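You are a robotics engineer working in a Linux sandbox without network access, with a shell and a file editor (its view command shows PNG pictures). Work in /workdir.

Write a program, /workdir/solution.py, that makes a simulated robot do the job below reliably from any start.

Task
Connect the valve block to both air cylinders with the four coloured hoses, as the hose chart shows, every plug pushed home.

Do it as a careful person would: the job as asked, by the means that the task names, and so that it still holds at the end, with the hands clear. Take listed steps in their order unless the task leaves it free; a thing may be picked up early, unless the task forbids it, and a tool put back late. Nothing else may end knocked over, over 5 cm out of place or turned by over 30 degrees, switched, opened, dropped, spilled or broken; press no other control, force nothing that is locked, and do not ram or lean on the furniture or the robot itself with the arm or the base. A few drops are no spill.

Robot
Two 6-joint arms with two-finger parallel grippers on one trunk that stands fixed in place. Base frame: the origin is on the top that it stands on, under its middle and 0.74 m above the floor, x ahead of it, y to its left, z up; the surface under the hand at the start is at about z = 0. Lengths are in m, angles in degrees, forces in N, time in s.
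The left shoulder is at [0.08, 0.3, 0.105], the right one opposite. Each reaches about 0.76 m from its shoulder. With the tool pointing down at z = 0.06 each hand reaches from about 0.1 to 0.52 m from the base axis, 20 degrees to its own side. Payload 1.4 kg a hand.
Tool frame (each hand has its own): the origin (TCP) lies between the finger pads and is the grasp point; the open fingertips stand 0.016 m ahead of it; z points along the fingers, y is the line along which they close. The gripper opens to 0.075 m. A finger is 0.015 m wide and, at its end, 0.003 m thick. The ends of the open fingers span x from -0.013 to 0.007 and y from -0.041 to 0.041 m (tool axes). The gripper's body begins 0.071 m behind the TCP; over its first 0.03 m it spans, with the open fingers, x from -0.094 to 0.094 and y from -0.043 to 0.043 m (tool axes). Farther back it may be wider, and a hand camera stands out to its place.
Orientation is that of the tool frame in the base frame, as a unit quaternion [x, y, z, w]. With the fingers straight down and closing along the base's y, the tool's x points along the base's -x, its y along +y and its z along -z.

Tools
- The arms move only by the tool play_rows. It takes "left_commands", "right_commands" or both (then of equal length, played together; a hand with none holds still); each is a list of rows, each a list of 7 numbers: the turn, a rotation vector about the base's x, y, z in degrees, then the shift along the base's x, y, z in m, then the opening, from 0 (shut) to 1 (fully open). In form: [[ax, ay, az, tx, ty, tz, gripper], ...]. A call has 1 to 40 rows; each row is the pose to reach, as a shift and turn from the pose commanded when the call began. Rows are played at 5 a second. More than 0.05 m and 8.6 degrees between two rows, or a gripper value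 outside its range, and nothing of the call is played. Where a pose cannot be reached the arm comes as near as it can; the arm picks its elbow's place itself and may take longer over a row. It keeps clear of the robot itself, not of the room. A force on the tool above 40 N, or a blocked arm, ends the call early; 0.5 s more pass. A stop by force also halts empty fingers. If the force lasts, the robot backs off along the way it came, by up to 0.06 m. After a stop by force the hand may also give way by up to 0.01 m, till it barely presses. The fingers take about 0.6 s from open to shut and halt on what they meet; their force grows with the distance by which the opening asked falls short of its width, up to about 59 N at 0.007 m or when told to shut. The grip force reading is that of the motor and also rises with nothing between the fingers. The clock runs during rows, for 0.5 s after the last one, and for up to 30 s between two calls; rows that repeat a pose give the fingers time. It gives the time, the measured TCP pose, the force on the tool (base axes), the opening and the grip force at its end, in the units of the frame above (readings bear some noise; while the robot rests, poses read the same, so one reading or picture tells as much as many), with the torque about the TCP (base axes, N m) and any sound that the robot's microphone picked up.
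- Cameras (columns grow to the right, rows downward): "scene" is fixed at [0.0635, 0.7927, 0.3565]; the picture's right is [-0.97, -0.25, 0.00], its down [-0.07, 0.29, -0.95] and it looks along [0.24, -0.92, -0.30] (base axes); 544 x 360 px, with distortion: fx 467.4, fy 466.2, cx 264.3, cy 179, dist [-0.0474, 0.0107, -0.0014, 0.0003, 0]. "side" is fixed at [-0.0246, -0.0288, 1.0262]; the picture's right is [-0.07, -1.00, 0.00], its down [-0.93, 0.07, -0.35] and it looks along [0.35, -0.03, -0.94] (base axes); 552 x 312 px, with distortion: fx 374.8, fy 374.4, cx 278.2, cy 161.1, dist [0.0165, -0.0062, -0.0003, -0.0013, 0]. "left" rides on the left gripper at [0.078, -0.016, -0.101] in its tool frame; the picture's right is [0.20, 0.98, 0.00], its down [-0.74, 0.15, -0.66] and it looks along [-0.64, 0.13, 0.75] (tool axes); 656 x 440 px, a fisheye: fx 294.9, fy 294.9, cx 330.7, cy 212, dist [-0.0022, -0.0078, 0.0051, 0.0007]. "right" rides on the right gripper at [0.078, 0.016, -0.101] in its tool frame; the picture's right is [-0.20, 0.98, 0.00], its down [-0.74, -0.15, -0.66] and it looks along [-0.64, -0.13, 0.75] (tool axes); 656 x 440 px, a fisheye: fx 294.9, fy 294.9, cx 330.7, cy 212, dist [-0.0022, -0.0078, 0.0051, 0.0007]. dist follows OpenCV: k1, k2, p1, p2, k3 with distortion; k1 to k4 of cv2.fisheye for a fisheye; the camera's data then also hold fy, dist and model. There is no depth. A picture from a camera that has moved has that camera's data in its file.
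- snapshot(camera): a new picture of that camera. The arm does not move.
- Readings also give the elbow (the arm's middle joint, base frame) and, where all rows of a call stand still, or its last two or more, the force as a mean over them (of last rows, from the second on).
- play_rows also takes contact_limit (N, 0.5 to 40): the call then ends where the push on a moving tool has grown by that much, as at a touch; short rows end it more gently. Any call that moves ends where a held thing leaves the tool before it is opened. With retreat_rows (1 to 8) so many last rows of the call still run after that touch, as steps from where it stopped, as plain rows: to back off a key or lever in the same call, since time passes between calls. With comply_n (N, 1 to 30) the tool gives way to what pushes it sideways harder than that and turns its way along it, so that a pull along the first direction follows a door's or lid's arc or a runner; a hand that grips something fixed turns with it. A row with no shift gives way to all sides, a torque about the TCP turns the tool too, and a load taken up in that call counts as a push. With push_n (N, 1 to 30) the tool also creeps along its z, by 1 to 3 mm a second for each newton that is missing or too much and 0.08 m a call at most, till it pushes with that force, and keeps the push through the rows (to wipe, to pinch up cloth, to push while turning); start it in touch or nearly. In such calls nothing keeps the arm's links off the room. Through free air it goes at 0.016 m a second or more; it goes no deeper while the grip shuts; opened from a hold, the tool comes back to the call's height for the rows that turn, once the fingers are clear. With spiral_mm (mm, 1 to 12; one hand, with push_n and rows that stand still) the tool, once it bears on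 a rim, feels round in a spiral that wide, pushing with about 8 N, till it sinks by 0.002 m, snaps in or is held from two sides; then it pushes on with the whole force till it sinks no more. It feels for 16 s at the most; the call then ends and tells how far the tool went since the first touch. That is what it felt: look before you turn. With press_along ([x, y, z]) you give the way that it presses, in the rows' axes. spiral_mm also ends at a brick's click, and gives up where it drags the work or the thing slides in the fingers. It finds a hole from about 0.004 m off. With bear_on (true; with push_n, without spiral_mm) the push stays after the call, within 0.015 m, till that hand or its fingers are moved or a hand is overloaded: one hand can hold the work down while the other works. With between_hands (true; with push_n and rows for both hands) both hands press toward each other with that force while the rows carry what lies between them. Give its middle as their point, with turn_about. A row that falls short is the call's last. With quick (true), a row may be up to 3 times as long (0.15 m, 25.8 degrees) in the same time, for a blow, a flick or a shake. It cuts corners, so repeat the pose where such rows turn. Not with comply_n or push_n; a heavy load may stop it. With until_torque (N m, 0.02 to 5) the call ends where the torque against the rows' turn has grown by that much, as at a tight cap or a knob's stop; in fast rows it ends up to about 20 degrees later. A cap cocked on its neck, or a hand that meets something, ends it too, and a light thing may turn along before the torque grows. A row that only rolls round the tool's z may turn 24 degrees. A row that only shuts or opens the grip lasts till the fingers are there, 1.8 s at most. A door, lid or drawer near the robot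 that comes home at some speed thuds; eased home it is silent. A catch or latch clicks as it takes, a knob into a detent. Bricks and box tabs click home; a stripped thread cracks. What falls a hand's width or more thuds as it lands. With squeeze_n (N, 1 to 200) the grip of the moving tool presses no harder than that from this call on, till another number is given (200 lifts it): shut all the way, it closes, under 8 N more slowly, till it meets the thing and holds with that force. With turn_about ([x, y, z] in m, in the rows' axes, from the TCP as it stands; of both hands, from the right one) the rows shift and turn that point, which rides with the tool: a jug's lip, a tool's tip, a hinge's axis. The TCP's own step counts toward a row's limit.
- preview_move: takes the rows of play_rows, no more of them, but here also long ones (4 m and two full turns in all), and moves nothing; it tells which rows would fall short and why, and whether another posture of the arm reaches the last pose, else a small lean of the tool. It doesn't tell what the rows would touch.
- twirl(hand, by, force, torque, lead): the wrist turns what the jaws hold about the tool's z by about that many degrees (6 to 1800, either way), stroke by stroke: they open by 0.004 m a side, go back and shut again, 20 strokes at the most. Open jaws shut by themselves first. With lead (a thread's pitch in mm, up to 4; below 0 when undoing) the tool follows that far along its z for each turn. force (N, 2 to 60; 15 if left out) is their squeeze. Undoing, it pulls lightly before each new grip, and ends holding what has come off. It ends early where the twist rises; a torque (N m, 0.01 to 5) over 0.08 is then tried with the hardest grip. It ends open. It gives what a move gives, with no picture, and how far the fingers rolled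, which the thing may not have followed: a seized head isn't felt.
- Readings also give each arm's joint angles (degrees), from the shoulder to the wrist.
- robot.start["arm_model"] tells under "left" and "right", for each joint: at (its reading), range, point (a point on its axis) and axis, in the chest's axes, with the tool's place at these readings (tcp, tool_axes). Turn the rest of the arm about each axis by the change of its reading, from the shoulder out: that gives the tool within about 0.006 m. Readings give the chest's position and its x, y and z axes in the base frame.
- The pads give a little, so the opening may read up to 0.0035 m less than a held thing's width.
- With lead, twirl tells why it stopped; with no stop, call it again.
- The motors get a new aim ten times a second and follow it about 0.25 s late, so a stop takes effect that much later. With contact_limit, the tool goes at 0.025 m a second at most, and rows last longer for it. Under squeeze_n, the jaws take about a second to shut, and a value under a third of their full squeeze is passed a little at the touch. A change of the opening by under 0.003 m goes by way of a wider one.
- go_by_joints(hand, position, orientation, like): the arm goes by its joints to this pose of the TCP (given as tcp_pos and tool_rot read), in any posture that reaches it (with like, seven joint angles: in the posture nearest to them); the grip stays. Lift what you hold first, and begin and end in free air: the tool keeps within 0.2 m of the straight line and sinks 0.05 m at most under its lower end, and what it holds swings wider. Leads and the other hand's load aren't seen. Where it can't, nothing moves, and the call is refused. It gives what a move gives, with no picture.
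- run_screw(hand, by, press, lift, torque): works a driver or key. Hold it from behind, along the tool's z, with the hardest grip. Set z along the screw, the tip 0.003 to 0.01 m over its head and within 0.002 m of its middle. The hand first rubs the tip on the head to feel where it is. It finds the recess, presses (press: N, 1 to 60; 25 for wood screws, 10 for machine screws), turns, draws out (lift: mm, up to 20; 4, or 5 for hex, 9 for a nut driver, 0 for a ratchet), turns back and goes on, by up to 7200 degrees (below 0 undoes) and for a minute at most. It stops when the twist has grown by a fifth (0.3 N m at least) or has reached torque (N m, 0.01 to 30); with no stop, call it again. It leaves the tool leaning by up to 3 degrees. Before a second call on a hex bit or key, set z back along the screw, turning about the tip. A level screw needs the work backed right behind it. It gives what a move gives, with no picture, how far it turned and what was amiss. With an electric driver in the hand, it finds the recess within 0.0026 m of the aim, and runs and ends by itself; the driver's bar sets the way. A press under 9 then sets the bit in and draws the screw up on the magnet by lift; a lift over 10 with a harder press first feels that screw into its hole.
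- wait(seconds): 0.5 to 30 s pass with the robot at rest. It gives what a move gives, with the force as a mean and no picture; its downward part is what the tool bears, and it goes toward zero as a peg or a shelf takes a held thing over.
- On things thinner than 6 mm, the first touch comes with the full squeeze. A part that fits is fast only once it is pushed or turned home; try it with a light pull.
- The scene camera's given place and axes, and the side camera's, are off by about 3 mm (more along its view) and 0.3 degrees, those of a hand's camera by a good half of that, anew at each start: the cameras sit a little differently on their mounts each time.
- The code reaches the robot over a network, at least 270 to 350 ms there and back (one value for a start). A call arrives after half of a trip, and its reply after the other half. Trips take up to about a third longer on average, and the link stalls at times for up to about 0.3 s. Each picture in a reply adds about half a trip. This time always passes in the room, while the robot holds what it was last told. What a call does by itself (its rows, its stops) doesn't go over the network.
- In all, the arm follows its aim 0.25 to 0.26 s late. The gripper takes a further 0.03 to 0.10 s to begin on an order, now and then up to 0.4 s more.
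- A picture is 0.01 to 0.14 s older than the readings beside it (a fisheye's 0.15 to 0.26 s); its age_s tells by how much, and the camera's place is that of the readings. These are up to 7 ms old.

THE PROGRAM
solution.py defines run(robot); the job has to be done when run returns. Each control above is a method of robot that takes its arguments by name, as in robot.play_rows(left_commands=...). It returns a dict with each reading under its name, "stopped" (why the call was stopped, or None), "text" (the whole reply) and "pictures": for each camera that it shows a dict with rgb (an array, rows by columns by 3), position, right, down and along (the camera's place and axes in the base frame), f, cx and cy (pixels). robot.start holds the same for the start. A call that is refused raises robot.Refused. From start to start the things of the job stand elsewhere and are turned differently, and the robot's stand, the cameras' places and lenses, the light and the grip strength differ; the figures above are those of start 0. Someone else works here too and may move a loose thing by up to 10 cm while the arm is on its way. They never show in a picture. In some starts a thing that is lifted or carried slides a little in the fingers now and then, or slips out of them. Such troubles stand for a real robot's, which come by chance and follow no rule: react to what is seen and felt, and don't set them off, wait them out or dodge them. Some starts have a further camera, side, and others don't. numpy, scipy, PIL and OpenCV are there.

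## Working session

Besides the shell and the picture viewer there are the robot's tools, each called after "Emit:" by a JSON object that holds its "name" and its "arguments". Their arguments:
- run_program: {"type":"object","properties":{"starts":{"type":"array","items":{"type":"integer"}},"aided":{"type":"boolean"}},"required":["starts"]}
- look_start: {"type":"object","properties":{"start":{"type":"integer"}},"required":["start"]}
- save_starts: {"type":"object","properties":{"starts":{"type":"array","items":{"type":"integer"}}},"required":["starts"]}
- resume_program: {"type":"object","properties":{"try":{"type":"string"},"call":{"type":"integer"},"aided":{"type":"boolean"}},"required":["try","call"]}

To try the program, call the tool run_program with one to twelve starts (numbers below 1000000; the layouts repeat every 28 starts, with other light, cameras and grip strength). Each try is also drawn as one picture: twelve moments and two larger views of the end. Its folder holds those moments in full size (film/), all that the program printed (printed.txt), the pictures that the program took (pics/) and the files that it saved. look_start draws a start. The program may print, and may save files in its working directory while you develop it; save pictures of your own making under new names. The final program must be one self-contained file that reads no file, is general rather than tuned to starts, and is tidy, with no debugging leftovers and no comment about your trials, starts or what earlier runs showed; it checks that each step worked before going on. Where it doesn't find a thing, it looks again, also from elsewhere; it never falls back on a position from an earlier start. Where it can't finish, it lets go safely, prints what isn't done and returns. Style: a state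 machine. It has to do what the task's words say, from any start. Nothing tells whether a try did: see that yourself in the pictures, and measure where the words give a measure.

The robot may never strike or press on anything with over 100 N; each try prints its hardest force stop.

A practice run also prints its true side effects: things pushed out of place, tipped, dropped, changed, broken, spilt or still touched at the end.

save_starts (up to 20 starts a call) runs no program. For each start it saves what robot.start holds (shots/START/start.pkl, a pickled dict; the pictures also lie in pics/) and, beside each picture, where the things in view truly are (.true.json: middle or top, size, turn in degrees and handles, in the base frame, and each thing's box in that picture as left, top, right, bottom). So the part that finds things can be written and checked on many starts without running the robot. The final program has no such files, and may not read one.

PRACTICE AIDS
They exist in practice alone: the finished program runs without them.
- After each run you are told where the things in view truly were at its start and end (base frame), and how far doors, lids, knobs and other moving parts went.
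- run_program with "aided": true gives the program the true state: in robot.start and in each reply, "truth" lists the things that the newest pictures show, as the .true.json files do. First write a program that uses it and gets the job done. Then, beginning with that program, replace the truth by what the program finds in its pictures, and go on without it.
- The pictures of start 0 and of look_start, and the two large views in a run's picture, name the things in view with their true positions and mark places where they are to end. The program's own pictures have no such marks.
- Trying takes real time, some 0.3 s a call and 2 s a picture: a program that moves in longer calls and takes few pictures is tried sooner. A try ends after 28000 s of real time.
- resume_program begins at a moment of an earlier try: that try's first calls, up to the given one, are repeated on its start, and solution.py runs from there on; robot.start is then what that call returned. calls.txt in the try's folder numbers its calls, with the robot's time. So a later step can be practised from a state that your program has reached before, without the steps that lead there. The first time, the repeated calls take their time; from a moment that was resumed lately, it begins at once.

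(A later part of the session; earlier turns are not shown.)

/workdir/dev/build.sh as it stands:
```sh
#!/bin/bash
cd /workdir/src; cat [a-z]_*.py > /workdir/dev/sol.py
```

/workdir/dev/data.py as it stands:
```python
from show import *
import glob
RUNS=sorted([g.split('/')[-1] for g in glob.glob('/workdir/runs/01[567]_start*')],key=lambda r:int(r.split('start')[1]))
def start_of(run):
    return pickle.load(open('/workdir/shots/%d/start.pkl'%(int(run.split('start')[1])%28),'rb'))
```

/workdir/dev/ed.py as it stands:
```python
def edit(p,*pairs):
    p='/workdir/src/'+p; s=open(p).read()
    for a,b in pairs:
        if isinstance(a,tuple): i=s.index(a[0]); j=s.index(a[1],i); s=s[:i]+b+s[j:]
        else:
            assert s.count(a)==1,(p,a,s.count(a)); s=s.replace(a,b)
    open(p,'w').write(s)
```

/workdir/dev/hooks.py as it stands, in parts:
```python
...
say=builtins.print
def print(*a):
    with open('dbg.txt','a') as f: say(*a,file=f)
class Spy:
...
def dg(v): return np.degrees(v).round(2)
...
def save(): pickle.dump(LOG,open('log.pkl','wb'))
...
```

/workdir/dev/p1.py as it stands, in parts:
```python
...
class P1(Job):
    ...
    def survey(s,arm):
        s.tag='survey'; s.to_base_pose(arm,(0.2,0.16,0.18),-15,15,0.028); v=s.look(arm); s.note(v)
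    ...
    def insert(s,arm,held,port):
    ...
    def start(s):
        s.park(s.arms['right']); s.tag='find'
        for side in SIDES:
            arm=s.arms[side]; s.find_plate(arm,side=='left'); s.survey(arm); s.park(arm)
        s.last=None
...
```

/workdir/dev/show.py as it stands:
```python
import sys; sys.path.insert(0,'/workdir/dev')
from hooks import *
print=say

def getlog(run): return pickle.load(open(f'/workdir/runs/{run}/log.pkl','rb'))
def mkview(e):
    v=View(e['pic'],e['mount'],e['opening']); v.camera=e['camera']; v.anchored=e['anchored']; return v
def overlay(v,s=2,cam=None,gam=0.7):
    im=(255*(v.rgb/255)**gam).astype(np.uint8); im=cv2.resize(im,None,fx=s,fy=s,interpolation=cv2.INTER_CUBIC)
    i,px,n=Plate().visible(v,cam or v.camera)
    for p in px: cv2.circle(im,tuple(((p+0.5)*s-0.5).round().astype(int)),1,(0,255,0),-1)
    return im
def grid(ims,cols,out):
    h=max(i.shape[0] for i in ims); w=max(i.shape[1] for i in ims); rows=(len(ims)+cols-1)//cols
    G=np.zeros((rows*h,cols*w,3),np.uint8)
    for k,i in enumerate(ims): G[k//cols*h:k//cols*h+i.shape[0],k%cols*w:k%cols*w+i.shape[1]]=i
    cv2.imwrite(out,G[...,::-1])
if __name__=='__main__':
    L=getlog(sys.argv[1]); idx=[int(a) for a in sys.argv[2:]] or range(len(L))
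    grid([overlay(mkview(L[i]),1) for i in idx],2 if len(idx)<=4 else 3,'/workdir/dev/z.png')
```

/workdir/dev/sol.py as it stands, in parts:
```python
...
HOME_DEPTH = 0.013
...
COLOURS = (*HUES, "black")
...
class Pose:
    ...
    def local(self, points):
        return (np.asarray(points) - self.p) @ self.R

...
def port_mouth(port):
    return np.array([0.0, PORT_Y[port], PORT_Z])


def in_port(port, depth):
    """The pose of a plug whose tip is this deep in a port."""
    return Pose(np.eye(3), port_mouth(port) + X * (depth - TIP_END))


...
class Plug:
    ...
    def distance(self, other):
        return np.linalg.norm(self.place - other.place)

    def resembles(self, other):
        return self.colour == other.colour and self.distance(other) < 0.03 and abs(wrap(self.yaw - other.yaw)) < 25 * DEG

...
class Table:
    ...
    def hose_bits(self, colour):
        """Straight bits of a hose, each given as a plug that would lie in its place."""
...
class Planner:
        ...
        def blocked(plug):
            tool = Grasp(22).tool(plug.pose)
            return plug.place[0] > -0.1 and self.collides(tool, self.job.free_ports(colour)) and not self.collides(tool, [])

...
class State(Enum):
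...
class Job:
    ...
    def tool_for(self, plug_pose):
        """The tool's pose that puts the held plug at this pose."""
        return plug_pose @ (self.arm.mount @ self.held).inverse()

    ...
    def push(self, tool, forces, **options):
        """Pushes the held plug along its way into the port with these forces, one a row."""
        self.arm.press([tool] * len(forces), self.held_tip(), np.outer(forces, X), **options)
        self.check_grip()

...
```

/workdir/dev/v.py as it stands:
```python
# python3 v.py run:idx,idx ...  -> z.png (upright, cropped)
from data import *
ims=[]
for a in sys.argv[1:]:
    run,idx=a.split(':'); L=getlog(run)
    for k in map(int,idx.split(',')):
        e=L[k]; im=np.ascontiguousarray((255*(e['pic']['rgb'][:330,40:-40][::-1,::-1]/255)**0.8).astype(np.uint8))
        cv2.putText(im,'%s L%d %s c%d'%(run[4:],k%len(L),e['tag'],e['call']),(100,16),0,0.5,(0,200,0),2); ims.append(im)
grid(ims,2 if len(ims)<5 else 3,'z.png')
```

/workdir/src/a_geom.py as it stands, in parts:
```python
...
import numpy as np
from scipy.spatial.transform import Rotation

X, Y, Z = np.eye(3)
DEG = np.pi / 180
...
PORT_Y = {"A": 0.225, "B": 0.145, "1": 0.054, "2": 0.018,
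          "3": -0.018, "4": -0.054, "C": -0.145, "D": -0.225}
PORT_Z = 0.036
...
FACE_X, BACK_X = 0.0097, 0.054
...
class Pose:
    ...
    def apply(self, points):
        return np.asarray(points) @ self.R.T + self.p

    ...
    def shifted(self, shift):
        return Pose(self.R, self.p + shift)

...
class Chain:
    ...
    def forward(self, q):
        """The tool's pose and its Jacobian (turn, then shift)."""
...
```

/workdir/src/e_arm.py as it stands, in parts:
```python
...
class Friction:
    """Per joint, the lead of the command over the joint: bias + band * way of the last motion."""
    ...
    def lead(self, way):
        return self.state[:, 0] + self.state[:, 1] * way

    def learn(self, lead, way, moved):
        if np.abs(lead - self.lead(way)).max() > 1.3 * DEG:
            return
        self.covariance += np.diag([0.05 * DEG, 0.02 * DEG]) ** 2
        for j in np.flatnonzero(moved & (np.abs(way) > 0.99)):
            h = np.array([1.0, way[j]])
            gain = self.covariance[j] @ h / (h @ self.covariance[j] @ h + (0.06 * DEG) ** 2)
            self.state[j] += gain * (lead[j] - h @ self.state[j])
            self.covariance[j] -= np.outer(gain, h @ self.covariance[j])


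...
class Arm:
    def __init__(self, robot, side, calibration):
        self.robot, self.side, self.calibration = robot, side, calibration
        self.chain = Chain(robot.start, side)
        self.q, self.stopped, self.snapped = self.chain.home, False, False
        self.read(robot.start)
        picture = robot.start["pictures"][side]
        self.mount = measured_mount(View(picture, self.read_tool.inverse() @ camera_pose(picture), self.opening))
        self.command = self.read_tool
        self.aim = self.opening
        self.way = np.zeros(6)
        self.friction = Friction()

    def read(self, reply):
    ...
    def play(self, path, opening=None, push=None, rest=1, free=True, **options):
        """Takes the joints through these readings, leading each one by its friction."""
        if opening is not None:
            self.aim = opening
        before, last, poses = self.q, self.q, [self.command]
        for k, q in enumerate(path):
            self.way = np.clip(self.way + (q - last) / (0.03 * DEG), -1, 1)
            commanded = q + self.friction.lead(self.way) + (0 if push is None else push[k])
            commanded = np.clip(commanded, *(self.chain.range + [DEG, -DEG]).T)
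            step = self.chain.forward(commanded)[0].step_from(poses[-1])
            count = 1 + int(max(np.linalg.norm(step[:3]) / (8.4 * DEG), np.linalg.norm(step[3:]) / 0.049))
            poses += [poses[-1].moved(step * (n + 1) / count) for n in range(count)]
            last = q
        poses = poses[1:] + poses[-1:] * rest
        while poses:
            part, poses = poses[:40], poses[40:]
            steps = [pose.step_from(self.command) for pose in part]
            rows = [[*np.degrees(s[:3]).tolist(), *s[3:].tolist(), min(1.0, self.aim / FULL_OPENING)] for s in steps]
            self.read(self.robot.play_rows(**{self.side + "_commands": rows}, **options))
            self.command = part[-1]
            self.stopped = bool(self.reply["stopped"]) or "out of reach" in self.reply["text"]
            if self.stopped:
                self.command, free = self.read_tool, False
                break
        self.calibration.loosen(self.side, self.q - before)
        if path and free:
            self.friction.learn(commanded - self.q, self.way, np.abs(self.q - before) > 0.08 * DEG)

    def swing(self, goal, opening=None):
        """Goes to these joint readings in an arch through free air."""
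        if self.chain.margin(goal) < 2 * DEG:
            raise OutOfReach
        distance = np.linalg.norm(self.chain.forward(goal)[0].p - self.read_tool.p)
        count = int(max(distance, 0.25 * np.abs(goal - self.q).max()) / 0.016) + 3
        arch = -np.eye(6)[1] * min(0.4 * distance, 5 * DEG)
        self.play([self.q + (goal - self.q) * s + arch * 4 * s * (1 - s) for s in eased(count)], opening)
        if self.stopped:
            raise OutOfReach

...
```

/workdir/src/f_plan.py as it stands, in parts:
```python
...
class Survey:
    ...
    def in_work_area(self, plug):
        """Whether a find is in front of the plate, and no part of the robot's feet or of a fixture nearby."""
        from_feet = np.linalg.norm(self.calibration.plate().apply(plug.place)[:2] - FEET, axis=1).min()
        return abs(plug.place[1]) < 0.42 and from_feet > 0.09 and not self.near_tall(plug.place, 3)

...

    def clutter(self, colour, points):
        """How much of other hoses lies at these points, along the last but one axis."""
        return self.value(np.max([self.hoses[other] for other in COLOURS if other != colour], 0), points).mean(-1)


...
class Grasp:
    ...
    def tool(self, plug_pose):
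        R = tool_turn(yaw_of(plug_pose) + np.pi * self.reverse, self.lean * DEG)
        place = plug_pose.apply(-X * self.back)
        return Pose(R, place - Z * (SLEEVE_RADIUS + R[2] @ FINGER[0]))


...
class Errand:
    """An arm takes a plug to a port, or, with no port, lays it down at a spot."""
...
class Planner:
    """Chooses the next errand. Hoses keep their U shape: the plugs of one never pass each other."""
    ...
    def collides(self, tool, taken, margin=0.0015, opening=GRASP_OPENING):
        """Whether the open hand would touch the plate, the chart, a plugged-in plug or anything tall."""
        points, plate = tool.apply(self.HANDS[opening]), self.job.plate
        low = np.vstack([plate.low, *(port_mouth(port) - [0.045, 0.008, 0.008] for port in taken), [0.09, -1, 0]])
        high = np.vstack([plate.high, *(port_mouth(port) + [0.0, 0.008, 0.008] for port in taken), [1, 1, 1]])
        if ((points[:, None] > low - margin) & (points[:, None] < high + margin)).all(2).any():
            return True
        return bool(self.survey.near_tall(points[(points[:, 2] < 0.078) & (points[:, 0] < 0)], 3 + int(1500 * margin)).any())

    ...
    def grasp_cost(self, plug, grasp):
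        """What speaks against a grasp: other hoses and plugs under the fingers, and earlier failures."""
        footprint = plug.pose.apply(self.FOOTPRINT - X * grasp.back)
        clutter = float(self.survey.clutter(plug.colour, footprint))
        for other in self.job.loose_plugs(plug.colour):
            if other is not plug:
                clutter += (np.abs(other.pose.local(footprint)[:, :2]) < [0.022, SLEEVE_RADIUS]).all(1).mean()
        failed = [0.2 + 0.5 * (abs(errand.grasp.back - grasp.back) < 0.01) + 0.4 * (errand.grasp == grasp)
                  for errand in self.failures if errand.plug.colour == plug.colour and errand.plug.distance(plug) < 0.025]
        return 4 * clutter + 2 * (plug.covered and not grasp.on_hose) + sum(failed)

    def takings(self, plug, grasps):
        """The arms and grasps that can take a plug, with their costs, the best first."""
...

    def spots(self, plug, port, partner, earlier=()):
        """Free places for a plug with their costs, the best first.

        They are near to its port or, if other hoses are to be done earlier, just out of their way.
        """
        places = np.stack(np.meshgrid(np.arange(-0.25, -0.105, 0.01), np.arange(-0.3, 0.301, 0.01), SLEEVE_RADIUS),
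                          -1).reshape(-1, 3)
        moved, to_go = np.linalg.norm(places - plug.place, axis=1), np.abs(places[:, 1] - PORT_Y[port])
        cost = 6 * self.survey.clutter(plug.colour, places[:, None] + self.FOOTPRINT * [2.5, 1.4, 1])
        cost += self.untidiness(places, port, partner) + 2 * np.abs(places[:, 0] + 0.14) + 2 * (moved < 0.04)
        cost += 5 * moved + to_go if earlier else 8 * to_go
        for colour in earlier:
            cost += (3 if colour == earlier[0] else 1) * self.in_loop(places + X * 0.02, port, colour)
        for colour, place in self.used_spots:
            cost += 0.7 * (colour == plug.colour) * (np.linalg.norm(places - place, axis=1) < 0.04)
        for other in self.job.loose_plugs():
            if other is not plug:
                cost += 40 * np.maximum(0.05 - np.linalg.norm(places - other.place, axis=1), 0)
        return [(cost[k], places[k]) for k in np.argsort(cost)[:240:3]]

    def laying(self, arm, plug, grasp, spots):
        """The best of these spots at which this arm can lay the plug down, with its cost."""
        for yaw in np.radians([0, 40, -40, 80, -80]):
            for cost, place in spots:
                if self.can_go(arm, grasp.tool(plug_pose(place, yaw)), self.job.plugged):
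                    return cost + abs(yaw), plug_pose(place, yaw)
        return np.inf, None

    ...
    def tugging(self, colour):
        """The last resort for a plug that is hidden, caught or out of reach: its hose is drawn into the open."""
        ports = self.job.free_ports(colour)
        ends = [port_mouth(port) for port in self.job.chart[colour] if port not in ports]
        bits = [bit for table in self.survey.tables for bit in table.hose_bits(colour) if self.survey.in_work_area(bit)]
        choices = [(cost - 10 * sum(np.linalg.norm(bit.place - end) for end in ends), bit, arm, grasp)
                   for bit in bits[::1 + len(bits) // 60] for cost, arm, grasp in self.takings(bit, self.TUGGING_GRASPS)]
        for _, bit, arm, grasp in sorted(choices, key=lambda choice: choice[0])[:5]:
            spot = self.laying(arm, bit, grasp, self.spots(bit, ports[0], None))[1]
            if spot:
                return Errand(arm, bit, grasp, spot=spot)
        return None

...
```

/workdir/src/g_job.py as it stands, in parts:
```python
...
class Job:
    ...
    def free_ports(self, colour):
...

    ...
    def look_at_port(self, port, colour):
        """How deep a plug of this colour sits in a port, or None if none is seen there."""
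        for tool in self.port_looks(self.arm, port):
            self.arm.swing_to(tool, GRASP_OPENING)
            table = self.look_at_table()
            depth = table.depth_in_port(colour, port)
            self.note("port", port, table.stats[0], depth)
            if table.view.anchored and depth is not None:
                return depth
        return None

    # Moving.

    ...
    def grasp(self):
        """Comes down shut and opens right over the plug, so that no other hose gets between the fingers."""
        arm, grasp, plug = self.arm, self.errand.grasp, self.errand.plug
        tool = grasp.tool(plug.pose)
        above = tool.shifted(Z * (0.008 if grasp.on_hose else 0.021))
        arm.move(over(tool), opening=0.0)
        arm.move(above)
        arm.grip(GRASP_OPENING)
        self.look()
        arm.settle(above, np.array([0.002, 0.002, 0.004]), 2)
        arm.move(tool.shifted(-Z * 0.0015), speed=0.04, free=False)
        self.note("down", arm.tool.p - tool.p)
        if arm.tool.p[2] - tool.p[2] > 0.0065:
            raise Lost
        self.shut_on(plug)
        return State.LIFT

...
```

View /workdir/dev/z.png

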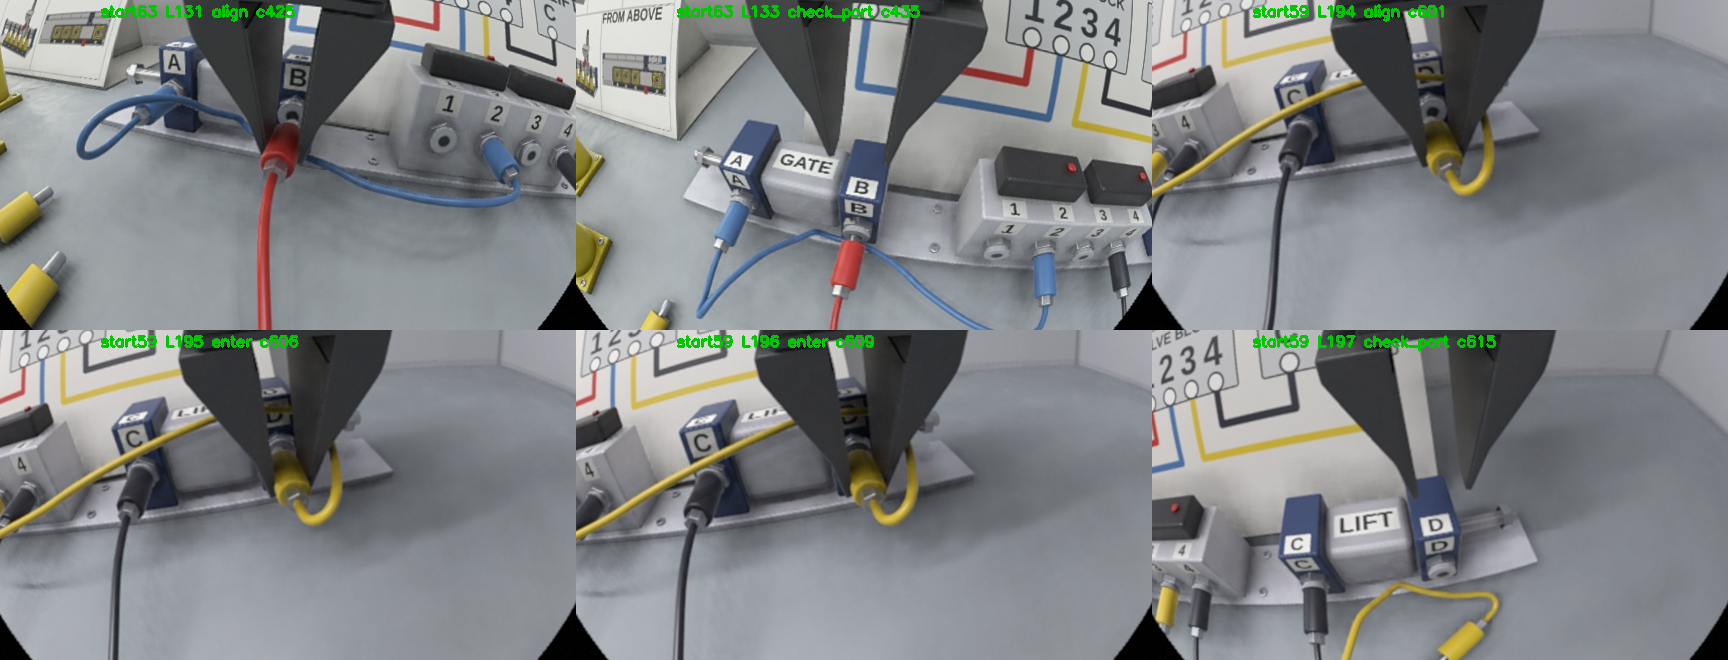

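```bash
cd /workdir/dev && python3 - <<'EOF'
from data import *
for run,rs in (('029_start59',[(71,76),(172,177),(178,183)]),('029_start63',[(56,61),(23,28)])):
    L=getlog(run)
    for a,b in rs: say(run,[(k,L[k]['tag'],L[k]['anchored'],mm(L[k]['tool'].p).tolist()) for k in range(a,b) if L[k]['tag']=='grasp'])
EOF
python3 v.py 029_start59:73,174,180 029_start63:58,25,26
```

```text
029_start59 [(73, 'grasp', np.True_, [-131.2, 49.5, 24.6])]
029_start59 [(174, 'grasp', np.True_, [-219.1, -186.3, 25.1])]
029_start59 [(180, 'grasp', np.True_, [-214.0, -156.7, 25.5])]
029_start63 [(58, 'grasp', np.True_, [-52.7, -10.2, 22.9])]
029_start63 [(25, 'grasp', np.True_, [-194.9, -105.7, 26.1]), (26, 'grasp', np.True_, [-195.6, -105.1, 19.3])]
```

View /workdir/dev/z.png

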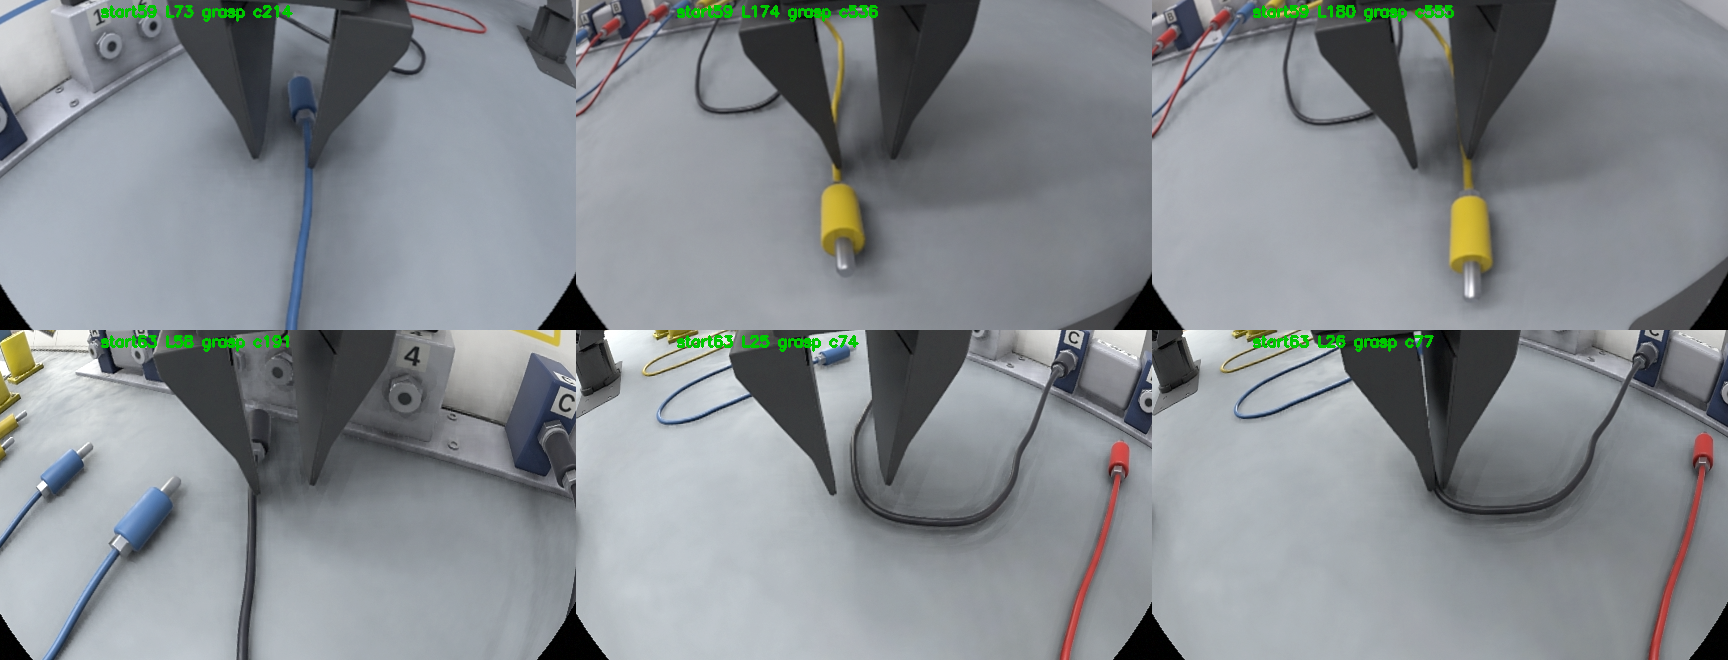

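```bash
cd /workdir/dev && python3 - <<'EOF'
from data import *
L=getlog('029_start63')
for k in range(29,50):
    e=L[k]; P=e['plate']
    if e['tag']=='grasp': say(k,e['tag'],mm(e['tool'].p),[(mm(P.local(np.array(t['centre']))).tolist(),t['yaw'],t['tilt']) for t in e['truth'] if t['name'].startswith('black hose plug')][-1:])
EOF
python3 v.py 029_start63:30,31,32,36; sed -n 1,45p ../src/c_plate.py
```

```text
32 grasp [-22.1  16.   40.7] [([-4.2, -150.6, 39.0], -90.0, 89)]
36 grasp [-23.6  15.   44.7] [([-4.2, -150.8, 38.9], -90.0, 89)]
39 grasp [-21.1  19.4  41.8] [([-4.2, -150.8, 38.9], -90.0, 89)]
42 grasp [-25.6   9.7  39.1] [([-4.3, -150.9, 38.8], -90.0, 89)]
45 grasp [-21.9  18.7  38. ] [([-4.3, -150.9, 38.7], -90.0, 89)]
49 grasp [-25.1  20.3  37.6] [([-4.3, -150.9, 38.6], -90.0, 89)]


# ---------------------------------------------------------------- the test plate

def port_mouth(port):
    return np.array([0.0, PORT_Y[port], PORT_Z])


def in_port(port, depth):
    """The pose of a plug whose tip is this deep in a port."""
    return Pose(np.eye(3), port_mouth(port) + X * (depth - TIP_END))


class Plate:
    """Edge model of the plate: dark end caps and solenoids, white labels and port bores."""

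    def __init__(self):
        self.edges, self.boxes = [], []
        for port, y in PORT_Y.items():
            for angle in np.arange(12) * 30 * DEG:
                out = Y * np.cos(angle) + Z * np.sin(angle)
                self.add_edge(port_mouth(port) + out * BORE_RADIUS, np.cross(X, out), out, -X, port=port)
            if port.isalpha():
                self.add_dark_box([FACE_X, y - 0.0122, FOOT_Z], [BACK_X, y + 0.0122, TOP_Z], (8, 5, 10))
                self.add_label(np.array([FACE_X, y, 0.05605]), Y * 0.0083, Z * 0.0077)
                self.boxes.append(([0.001, y - 0.009, PORT_Z - 0.009], [FACE_X, y + 0.009, PORT_Z + 0.009]))
        for low, high in ((0.0066, 0.066), (-0.066, -0.0066)):
            self.add_dark_box([0.0285, low, TOP_Z], [0.0518, high, 0.0823], (4, 12, 4))
        for left, right in ("AB", "CD"):
            self.boxes.append(([0.014, PORT_Y[right], 0.012], [0.05, PORT_Y[left], 0.06]))
        self.boxes.append(([FACE_X, -0.074, FOOT_Z], [BACK_X, 0.074, TOP_Z]))
        self.point, self.along, self.bright, self.face, self.other_face, self.port = (
            np.array(column) for column in zip(*self.edges))
        self.outline = self.other_face.any(1)
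        self.low, self.high = (np.array(corners) for corners in zip(*self.boxes))

    def add_edge(self, point, along, bright, face, other_face=(0, 0, 0), port=""):
        self.edges.append((point, along, bright, face, other_face, port))

    def add_label(self, middle, half_width, half_height):
        for out, along in ((half_width, half_height), (half_height, half_width)):
            for sign in (-1, 1):
                for share in (-0.6, -0.2, 0.2, 0.6):
                    self.add_edge(middle + sign * out + share * along, unit(along), -sign * unit(out), -X)
```

View /workdir/dev/z.png

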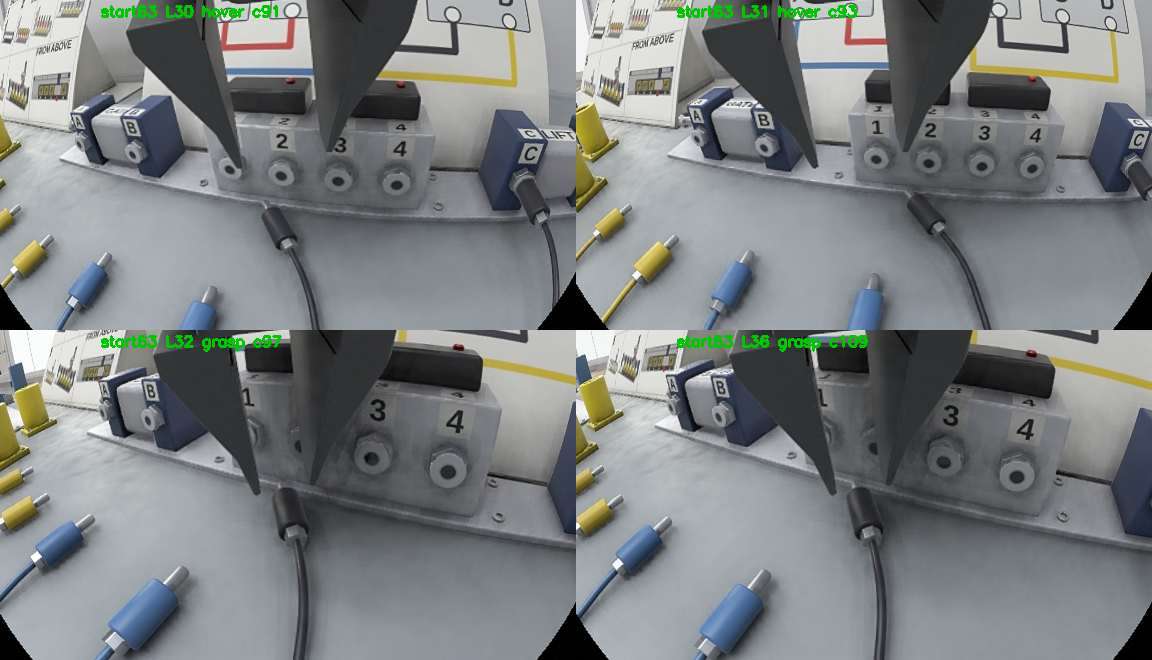

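```bash
cd /workdir/dev && cat > e.py <<'EOF'
from ed import edit
edit('a_geom.py',("from scipy.spatial.transform import Rotation\n","from scipy.sparse.csgraph import minimum_spanning_tree, shortest_path\nfrom scipy.spatial.transform import Rotation\n"))
edit('e_arm.py',
("        self.command = self.read_tool\n        self.aim","        self.command, self.adrift = self.read_tool, False\n        self.aim"),
("                self.command, free = self.read_tool, False\n","                self.command, self.adrift = self.read_tool, True\n"),
("        if path and free:\n","        if path and free and not self.adrift:\n"),
('''        """Goes to these joint readings in an arch through free air."""
''','''        """Goes to these joint readings in an arch through free air.

        A stop leaves the commanded pose known only roughly; where a free swing ends tells it again.
        """
'''),
('''        if self.stopped:
            raise OutOfReach

    def swing_to''','''        if self.stopped:
            raise OutOfReach
        if (self.adrift or np.abs(self.q - goal).max() > Friction.MOST_ERROR) and np.abs(self.way).min() > 0.99:
            self.command, self.adrift = self.chain.forward(self.q + self.friction.lead(self.way))[0], False

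    def swing_to'''),
('''    def __init__(self):
        self.state = np.c_[np.zeros(6)''','''    MOST_ERROR = 1.3 * DEG

    def __init__(self):
        self.state = np.c_[np.zeros(6)'''),
(".max() > 1.3 * DEG:",".max() > self.MOST_ERROR:"),
)
edit('f_plan.py',
(('        """Whether the open hand would touch the plate','        if ((points[:, None] > low'),'''        """Whether the open hand would come down on the plate, the chart, a plugged-in plug or anything tall."""
        points, plate = tool.apply(self.HANDS[opening]), self.job.plate
        fronts = [[-0.045 if port in taken else 0.0, y - 0.008, 0.0] for port, y in PORT_Y.items()]
        backs = [[FACE_X, y + 0.008, PORT_Z + 0.008] for y in PORT_Y.values()]
        low, high = np.vstack([plate.low, fronts, [0.09, -1, 0]]), np.vstack([plate.high, backs, [1, 1, 1]])
'''),
("failed = [0.2 + 0.5 * (abs","failed = [0.3 + 0.9 * (abs"),
("def laying(self, arm, plug, grasp, spots):\n","def laying(self, arm, plug, grasp, spots):\n"),
("        for yaw in np.radians([0, 40, -40, 80, -80]):\n","        for yaw in np.radians([0, 40, -40, 80, -80]) + plug.yaw * grasp.tug:\n"),
(('        ports = self.job.free_ports(colour)\n        ends = ','        return None\n\n    def choose'),'''        ports = self.job.chart[colour]
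        ends = [port_mouth(port) for port in ports if port in self.job.plugged]
        bits, lengths = self.survey.hose_bits(colour, *ends)
        choices = [(cost - 10 * length, bit, arm, grasp)
                   for bit, length in zip(bits, lengths) for cost, arm, grasp in self.takings(bit, self.TUGGING_GRASPS)]
        for _, bit, arm, grasp in sorted(choices, key=lambda choice: choice[0])[:5]:
            spot = self.laying(arm, bit, grasp, self.spots(bit, np.mean([PORT_Y[port] for port in ports]), None))[1]
            if spot:
                return Errand(arm, bit, grasp, spot=spot)
'''),
('''    def clutter(self, colour, points):''','''    def hose_bits(self, colour, start=None):
        """Bits of a hose that two views show at one place on the table, and how far along it each is from a start."""
        seen = [bit for table in self.tables for bit in table.hose_bits(colour) if self.in_work_area(bit)]
        bits = []
        for bit in sorted(seen, key=lambda bit: -bit.score):
            agreeing = [other for other in seen if bit.resembles(other) and np.linalg.norm(other.eye - bit.eye) > 0.03
                        and (np.abs(bit.pose.local(other.place)[:2]) < [0.012, 0.003]).all()]
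            if agreeing and all(bit.distance(other) > 0.012 for other in bits):
                bits.append(bit)
        if start is None:
            return bits, np.zeros(len(bits))
        places = np.array([start] + [bit.place for bit in bits])
        tree = minimum_spanning_tree(np.linalg.norm(places - places[:, None], axis=-1))
        return bits, shortest_path(tree, directed=False, indices=0)[1:]

    def clutter(self, colour, points):'''),
)
edit('g_job.py',("tool.shifted(Z * (0.008 if grasp.on_hose else 0.021))","tool.shifted(Z * 0.021)"))
s=open('/workdir/src/f_plan.py').read()
print(s[s.index('    def spots('):s.index('    def laying(')])
EOF
python3 e.py
```

```text
    def spots(self, plug, port, partner, earlier=()):
        """Free places for a plug with their costs, the best first.

        They are near to its port or, if other hoses are to be done earlier, just out of their way.
        """
        places = np.stack(np.meshgrid(np.arange(-0.25, -0.105, 0.01), np.arange(-0.3, 0.301, 0.01), SLEEVE_RADIUS),
                          -1).reshape(-1, 3)
        moved, to_go = np.linalg.norm(places - plug.place, axis=1), np.abs(places[:, 1] - PORT_Y[port])
        cost = 6 * self.survey.clutter(plug.colour, places[:, None] + self.FOOTPRINT * [2.5, 1.4, 1])
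        cost += self.untidiness(places, port, partner) + 2 * np.abs(places[:, 0] + 0.14) + 2 * (moved < 0.04)
        cost += 5 * moved + to_go if earlier else 8 * to_go
        for colour in earlier:
            cost += (3 if colour == earlier[0] else 1) * self.in_loop(places + X * 0.02, port, colour)
        for colour, place in self.used_spots:
            cost += 0.7 * (colour == plug.colour) * (np.linalg.norm(places - place, axis=1) < 0.04)
        for other in self.job.loose_plugs():
            if other is not plug:
                cost += 40 * np.maximum(0.05 - np.linalg.norm(places - other.place, axis=1), 0)
        return [(cost[k], places[k]) for k in np.argsort(cost)[:240:3]]
```

```bash
cd /workdir/dev && cat > e.py <<'EOF'
from ed import edit
edit('e_arm.py',("if (self.adrift or np.abs(self.q - goal).max() > Friction.MOST_ERROR) and np.abs(self.way).min() > 0.99:","if self.adrift or np.abs(self.q - goal).max() > Friction.MOST_ERROR:"))
edit('f_plan.py',
('''        ports = self.job.chart[colour]
        ends = [port_mouth(port) for port in ports if port in self.job.plugged]
''','''        ends = [port_mouth(port) for port in self.job.chart[colour] if port in self.job.plugged]
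'''),
("self.spots(bit, np.mean([PORT_Y[port] for port in ports]), None))[1]","self.spots(bit, self.job.free_ports(colour)[0], None))[1]"))
EOF
python3 e.py; bash build.sh; cat >> hooks.py <<'EOF'
_swing=Arm.swing
def swing(s,goal,opening=None):
    was=s.adrift; _swing(s,goal,opening)
    if was or np.abs(s.q-goal).max()>1.3*DEG: print('  RESYNC',was,dg(s.q-goal).round(1))
Arm.swing=swing
EOF
cat > ../solution.py <<'EOF'
import sys; sys.path.insert(0,'/workdir/dev')
from hooks import *
_lp=Job.loose_plugs
def lp(s,colour=None):
    n=len(s.plugged); t=sum(s.planner.tugs.values())
    if (n==1 and t<1) or (n==3 and t<2) or (n==5 and t<3) or (n==7 and t<4): return []
    return _lp(s,colour)
Job.loose_plugs=lp
_tug=Planner.tugging
def tug(s,colour):
    half=[c for c in COLOURS if len(s.job.free_ports(c))==1]
    if half and colour not in half: s.tugs[colour]-=1; return None
    t=time.time(); e=_tug(s,colour); print('  TUG',colour,e is not None,round(time.time()-t,1)); return e
Planner.tugging=tug
_ph=Job.push_home
def ph(s):
    r=_ph(s)
    if len(s.plugged) in (1,4) and r is State.LET_GO and not s.regrasps:
        s.push(s.tool_for(in_port(s.errand.port,HOME_DEPTH)),[10,16,22,24,26,26,26,28,28])
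    return r
Job.push_home=ph
def run(robot):
    robot=Spy(robot); job=Job(robot); job.MOST_ERRANDS=32
    try: job.run()
    finally: save(); say(''.join(sorted(job.plugged)),job.errands)
EOF
```

```text
(no output)
```

Emit:
{"name": "run_program", "arguments": {"starts": [59,63], "aided": true}}

```text
start 59: the program ran to its end; ended at 1486 s after 621 calls; force stops 0; side effects: none; picture: runs/030_start59/film.png
truly, at the start (base frame, m): yellow air hose middle [0.176, 0.265, 0.003]; yellow hose plug middle [0.289, 0.273, 0.008], turned -107.0 degrees; yellow hose plug middle [0.266, 0.197, 0.008], turned -107.0 degrees; blue air hose middle [0.199, 0.099, 0.003]; blue hose plug middle [0.308, 0.121, 0.008], turned -99.0 degrees; blue hose plug middle [0.297, 0.034, 0.008], turned -104.0 degrees; black air hose middle [0.252, 0.021, 0.004]; black hose plug middle [0.362, 0.039, 0.007], turned -105.0 degrees; black hose plug middle [0.348, -0.041, 0.007], turned -100.0 degrees; red air hose middle [0.226, -0.27, 0.003]; red hose plug middle [0.306, -0.191, 0.008], turned -66.0 degrees; red hose plug middle [0.338, -0.264, 0.008], turned -66.0 degrees; small yellow cylinder middle [0.31, 0.385, 0.035], turned -83.0 degrees; small yellow cylinder middle [0.385, 0.475, 0.035], turned -88.0 degrees; small yellow cylinder middle [0.215, 0.385, 0.035], turned -96.0 degrees; small yellow cylinder middle [0.29, 0.475, 0.035], turned -93.0 degrees
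truly, at the end (base frame, m): yellow air hose middle [0.332, -0.076, 0.033]; yellow hose plug middle [0.398, -0.008, 0.036], turned -90.0 degrees; yellow hose plug middle [0.398, -0.215, 0.036], turned -90.0 degrees; blue air hose middle [0.307, 0.133, 0.018]; blue hose plug middle [0.398, 0.235, 0.036], turned -90.0 degrees; blue hose plug middle [0.398, 0.028, 0.036], turned -90.0 degrees; black air hose middle [0.295, -0.091, 0.018]; black hose plug middle [0.398, -0.044, 0.036], turned -90.0 degrees; black hose plug middle [0.398, -0.135, 0.036], turned -90.0 degrees; red air hose middle [0.328, 0.054, 0.036]; red hose plug middle [0.397, 0.154, 0.036], turned -88.0 degrees; red hose plug middle [0.397, 0.064, 0.036], turned -90.0 degrees; small yellow cylinder middle [0.215, 0.385, 0.035], turned -96.0 degrees; small yellow cylinder middle [0.31, 0.385, 0.035], turned -83.0 degrees; small yellow cylinder middle [0.195, 0.475, 0.035], turned -86.0 degrees; small yellow cylinder middle [0.29, 0.475, 0.035], turned -93.0 degrees
1234ABCD 22

start 63: the program ran to its end; ended at 1415 s after 586 calls; force stops 0; side effects: none; picture: runs/030_start63/film.png
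truly, at the start (base frame, m): yellow air hose middle [0.195, 0.244, 0.003]; yellow hose plug middle [0.304, 0.275, 0.008], turned -95.0 degrees; yellow hose plug middle [0.296, 0.195, 0.008], turned -95.0 degrees; blue air hose middle [0.204, 0.082, 0.003]; blue hose plug middle [0.307, 0.128, 0.008], turned -87.0 degrees; blue hose plug middle [0.312, 0.048, 0.008], turned -87.0 degrees; black air hose middle [0.219, -0.014, 0.003]; black hose plug middle [0.332, -0.012, 0.008], turned -110.0 degrees; black hose plug middle [0.305, -0.087, 0.008], turned -110.0 degrees; red air hose middle [0.248, -0.249, 0.003]; red hose plug middle [0.351, -0.204, 0.008], turned -87.0 degrees; red hose plug middle [0.355, -0.283, 0.008], turned -87.0 degrees; small yellow cylinder middle [0.31, 0.385, 0.035], turned -83.0 degrees; small yellow cylinder middle [0.385, 0.475, 0.035], turned -88.0 degrees; small yellow cylinder middle [0.215, 0.385, 0.035], turned -96.0 degrees; small yellow cylinder middle [0.29, 0.475, 0.035], turned -93.0 degrees
truly, at the end (base frame, m): yellow air hose middle [0.306, -0.11, 0.019]; yellow hose plug middle [0.398, -0.008, 0.036], turned -90.0 degrees; yellow hose plug middle [0.398, -0.215, 0.036], turned -90.0 degrees; blue air hose middle [0.307, 0.132, 0.018]; blue hose plug middle [0.398, 0.235, 0.036], turned -90.0 degrees; blue hose plug middle [0.398, 0.028, 0.036], turned -90.0 degrees; black air hose middle [0.3, -0.1, 0.025]; black hose plug middle [0.398, -0.044, 0.036], turned -90.0 degrees; black hose plug middle [0.397, -0.135, 0.036], turned -91.0 degrees; red air hose middle [0.295, 0.112, 0.018]; red hose plug middle [0.398, 0.155, 0.036], turned -90.0 degrees; red hose plug middle [0.398, 0.064, 0.036], turned -90.0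 degrees; small yellow cylinder middle [0.215, 0.385, 0.035], turned -96.0 degrees; small yellow cylinder middle [0.31, 0.385, 0.035], turned -83.0 degrees; small yellow cylinder middle [0.195, 0.475, 0.035], turned -86.0 degrees; small yellow cylinder middle [0.29, 0.475, 0.035], turned -93.0 degrees
1234ABCD 19
```

```bash
cd /workdir && cat > dev/l.sh <<'EOF'
#!/bin/bash
python3 /workdir/dev/lg.py "$@" | sed -E 's/; tip \[[^]]*\]//g; s/; hover \(\[[^]]*,7\.5\][^)]*\) 2 \[[^]]*\]//; s/; NOANCHOR [0-9]+ [0-9]+ [0-9.]+//g; s/stopped in row [0-9]+ \([a-z]+ hand\): the arm was blocked[^;]*; the co[a-z ]*/BLOCKED/g; s/ c[0-9]+ L/ L/' | cut -c1-${W:-260}
EOF
chmod +x dev/l.sh; dev/l.sh 030_start59 030_start63; python3 - <<'EOF'
import sys; sys.path.insert(0,'/workdir/dev')
EOF
cd dev; python3 v.py 030_start59:-9,-6,-3,-1
```

```text
== 030_start59
start
right bla(-62,-51,-8|0.93) 22/6/0 -> C L5; TUG black True 2.2
left bla(-122,109,-20|0.58) 10/0/0 -> ([-140,-50],-20) L23; hover None; EXC hover Lost
left bla(-47,29,7|0.80) 22/6/0 -> 4 L26
left blu(-100,112,-11|0.99) 22/6/0 -> A L34; TUG blue True 1.2
left blu(-129,41,-59|0.82) 10/0/0 -> ([-170,20],-60) L52; grip 1.7
left yel(-142,187,-19|0.97) 22/6/0 -> ([-210,190],0) L58; changed True; EXC hover Lost
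right red(-105,-206,24|0.80) 22/6/0 -> ([-170,-190],0) L60
left blu(-142,-14,-78|0.95) 22/6/0 -> 2 L66; down [-0.1,-0.4,2.0]
left yel(-145,192,-15|0.55) 10/-8/0 -> ([-190,-10],0) L74
right yel(-170,197,36|0.99) 22/6/0 -> ([-150,40],0) L80; down [0.9,-1.8,2.0]
right yel(-189,-11,-14|0.99) 10/-8/0 -> ([-130,-230],0) L86
right yel(-163,-1,58|0.90) 22/6/0 -> 3 L92; ## 323 758.3 BLOCKED; slipped 13.7; RESYNC True [ 0.1 -0.5 0. -1. 2.7 0. ]; TUG yellow True 1.9
right yel(-145,-197,-59|0.56) 10/0/0 -> ([-180,-240],-60) L111; grip 1.4; EXC grasp Lost
right red(-151,-166,43|0.91) 10/-8/0 -> ([-220,-160],0) L116
right red(-211,-150,30|0.82) 10/-8/0 -> ([-140,20],0) L122
left red(-151,-222,-52|0.98) 22/6/0 -> ([-150,-30],0) L128; RESYNC False [-0. -1. 1.8 -1. 0.1 0. ]; EXC hover OutOfReach
right red(-148,-227,-52|0.86) 10/-8/0 -> ([-150,-30],0) L130
left red(-145,19,15|0.93) 22/6/0 -> B L136; free fit 0.68 0.83 [2.0,0.3,0.3,0.3,0.4,-6.8]; first fit 0.83 [1.1,0.2,7.5] 3.7; push 14 15.5 False; push 18 17.2 False; ## 461 1095.1 stopped in row 4 (left hand): the arm was blocked (hand on so; slipped 13.8; EXC 
left red(-116,-23,-57|0.78) 22/6/0 -> 1 L149; first fit 0.81 [2.6,0.8,11.1] -4.4; TUG yellow True 1.8
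right yel(-162,46,70|0.64) 10/0/0 -> ([-170,-230],70) L167; down [0.5,1.5,4.0]; grip 2.6; held back [28.3,24.2,-8.5]; EXC lay_down Lost
left yel(-154,-39,-95|0.97) 22/6/0 -> ([-200,-160],0) L173; down [-0.0,-0.3,2.0]
right yel(-198,-154,-31|0.81) 22/6/0 -> D L179
== 030_start63
start
right bla(-103,-95,-21|0.93) 22/6/0 -> C L5; TUG black True 2.0
right bla(-105,-37,20|0.74) 10/0/0 -> ([-150,-50],20) L23; grip 1.5; EXC grasp Lost
right bla(-74,-20,27|0.70) 22/6/0 -> 4 L28; ## 109 270.1 BLOCKED; slipped 13.4; RESYNC True [-0.1 -0.3 -0.2 -1.2 2. -0.3]
left yel(-115,189,-5|0.99) 22/6/0 -> ([-200,160],0) L36
left blu(-96,37,2|0.96) 22/6/0 -> 2 L42; free fit 0.68 0.79 [-0.6,-0.2,-0.0,-0.1,-0.1,2.2]; first fit 0.79 [-2.8,0.1,13.3] -0.2; held 0.61 [-15.6,-2.4,-2.1,0.6,-3.9,-0.5]; bad hold True
left blu(-133,-4,-10|0.98) 22/6/0 -> 2 L49; TUG blue True 2.4
right blu(-137,101,40|0.82) 10/0/0 -> ([-250,150],40) L67; RESYNC False [ 0. 0.6 -1.3 0.8 0. -0.2]; grip 1.8; EXC lay_down OutOfReach
left blu(-111,121,37|0.88) 22/6/0 -> A L73
right red(-57,-214,3|0.88) 22/6/0 -> ([-120,-10],0) L81
left red(-119,-10,22|0.82) 22/6/0 -> B L87; ## 310 749.6 BLOCKED; slipped 13.7; RESYNC True [-0.4 -0.1 -1. -1.1 1.3 -0.6]; TUG red True 2.1
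left red(-158,-93,-90|0.97) 10/0/0 -> ([-160,50],-90) L105; grip 2.9; held back [30.0,-31.6,-11.7]; EXC lay_down Lost
left red(-167,-95,-93|0.90) 22/10/0 -> 1 L111; changed True; EXC hover Lost
left red*(-167,-97,-91|0.97) 20/55/0 -> ([-120,30],0) L113; down [-0.2,-2.1,1.6]; grip 2.1
left red(-102,4,-33|0.60) 17/6/0 -> 1 L120; free fit 0.78 0.92 [-1.3,-0.3,-0.1,-0.2,-0.2,3.1]
left yel(-113,265,-12|0.99) 6/6/0 -> ([-160,200],0) L129
left yel(-195,147,-14|0.89) 22/6/0 -> ([-120,-80],0) L135
right yel(-171,151,60|0.99) 22/6/0 -> 3 L141; first fit 0.84 [-3.3,-0.4,13.6] 0.0; TUG yellow True 4.1
left yel(-178,-50,-50|0.93) 10/0/0 -> ([-200,-170],-50) L160; down [0.9,-5.3,2.9]; grip 1.6; EXC lay_down OutOfReach
right yel(-147,-95,-55|0.97) 22/6/0 -> D L166
```

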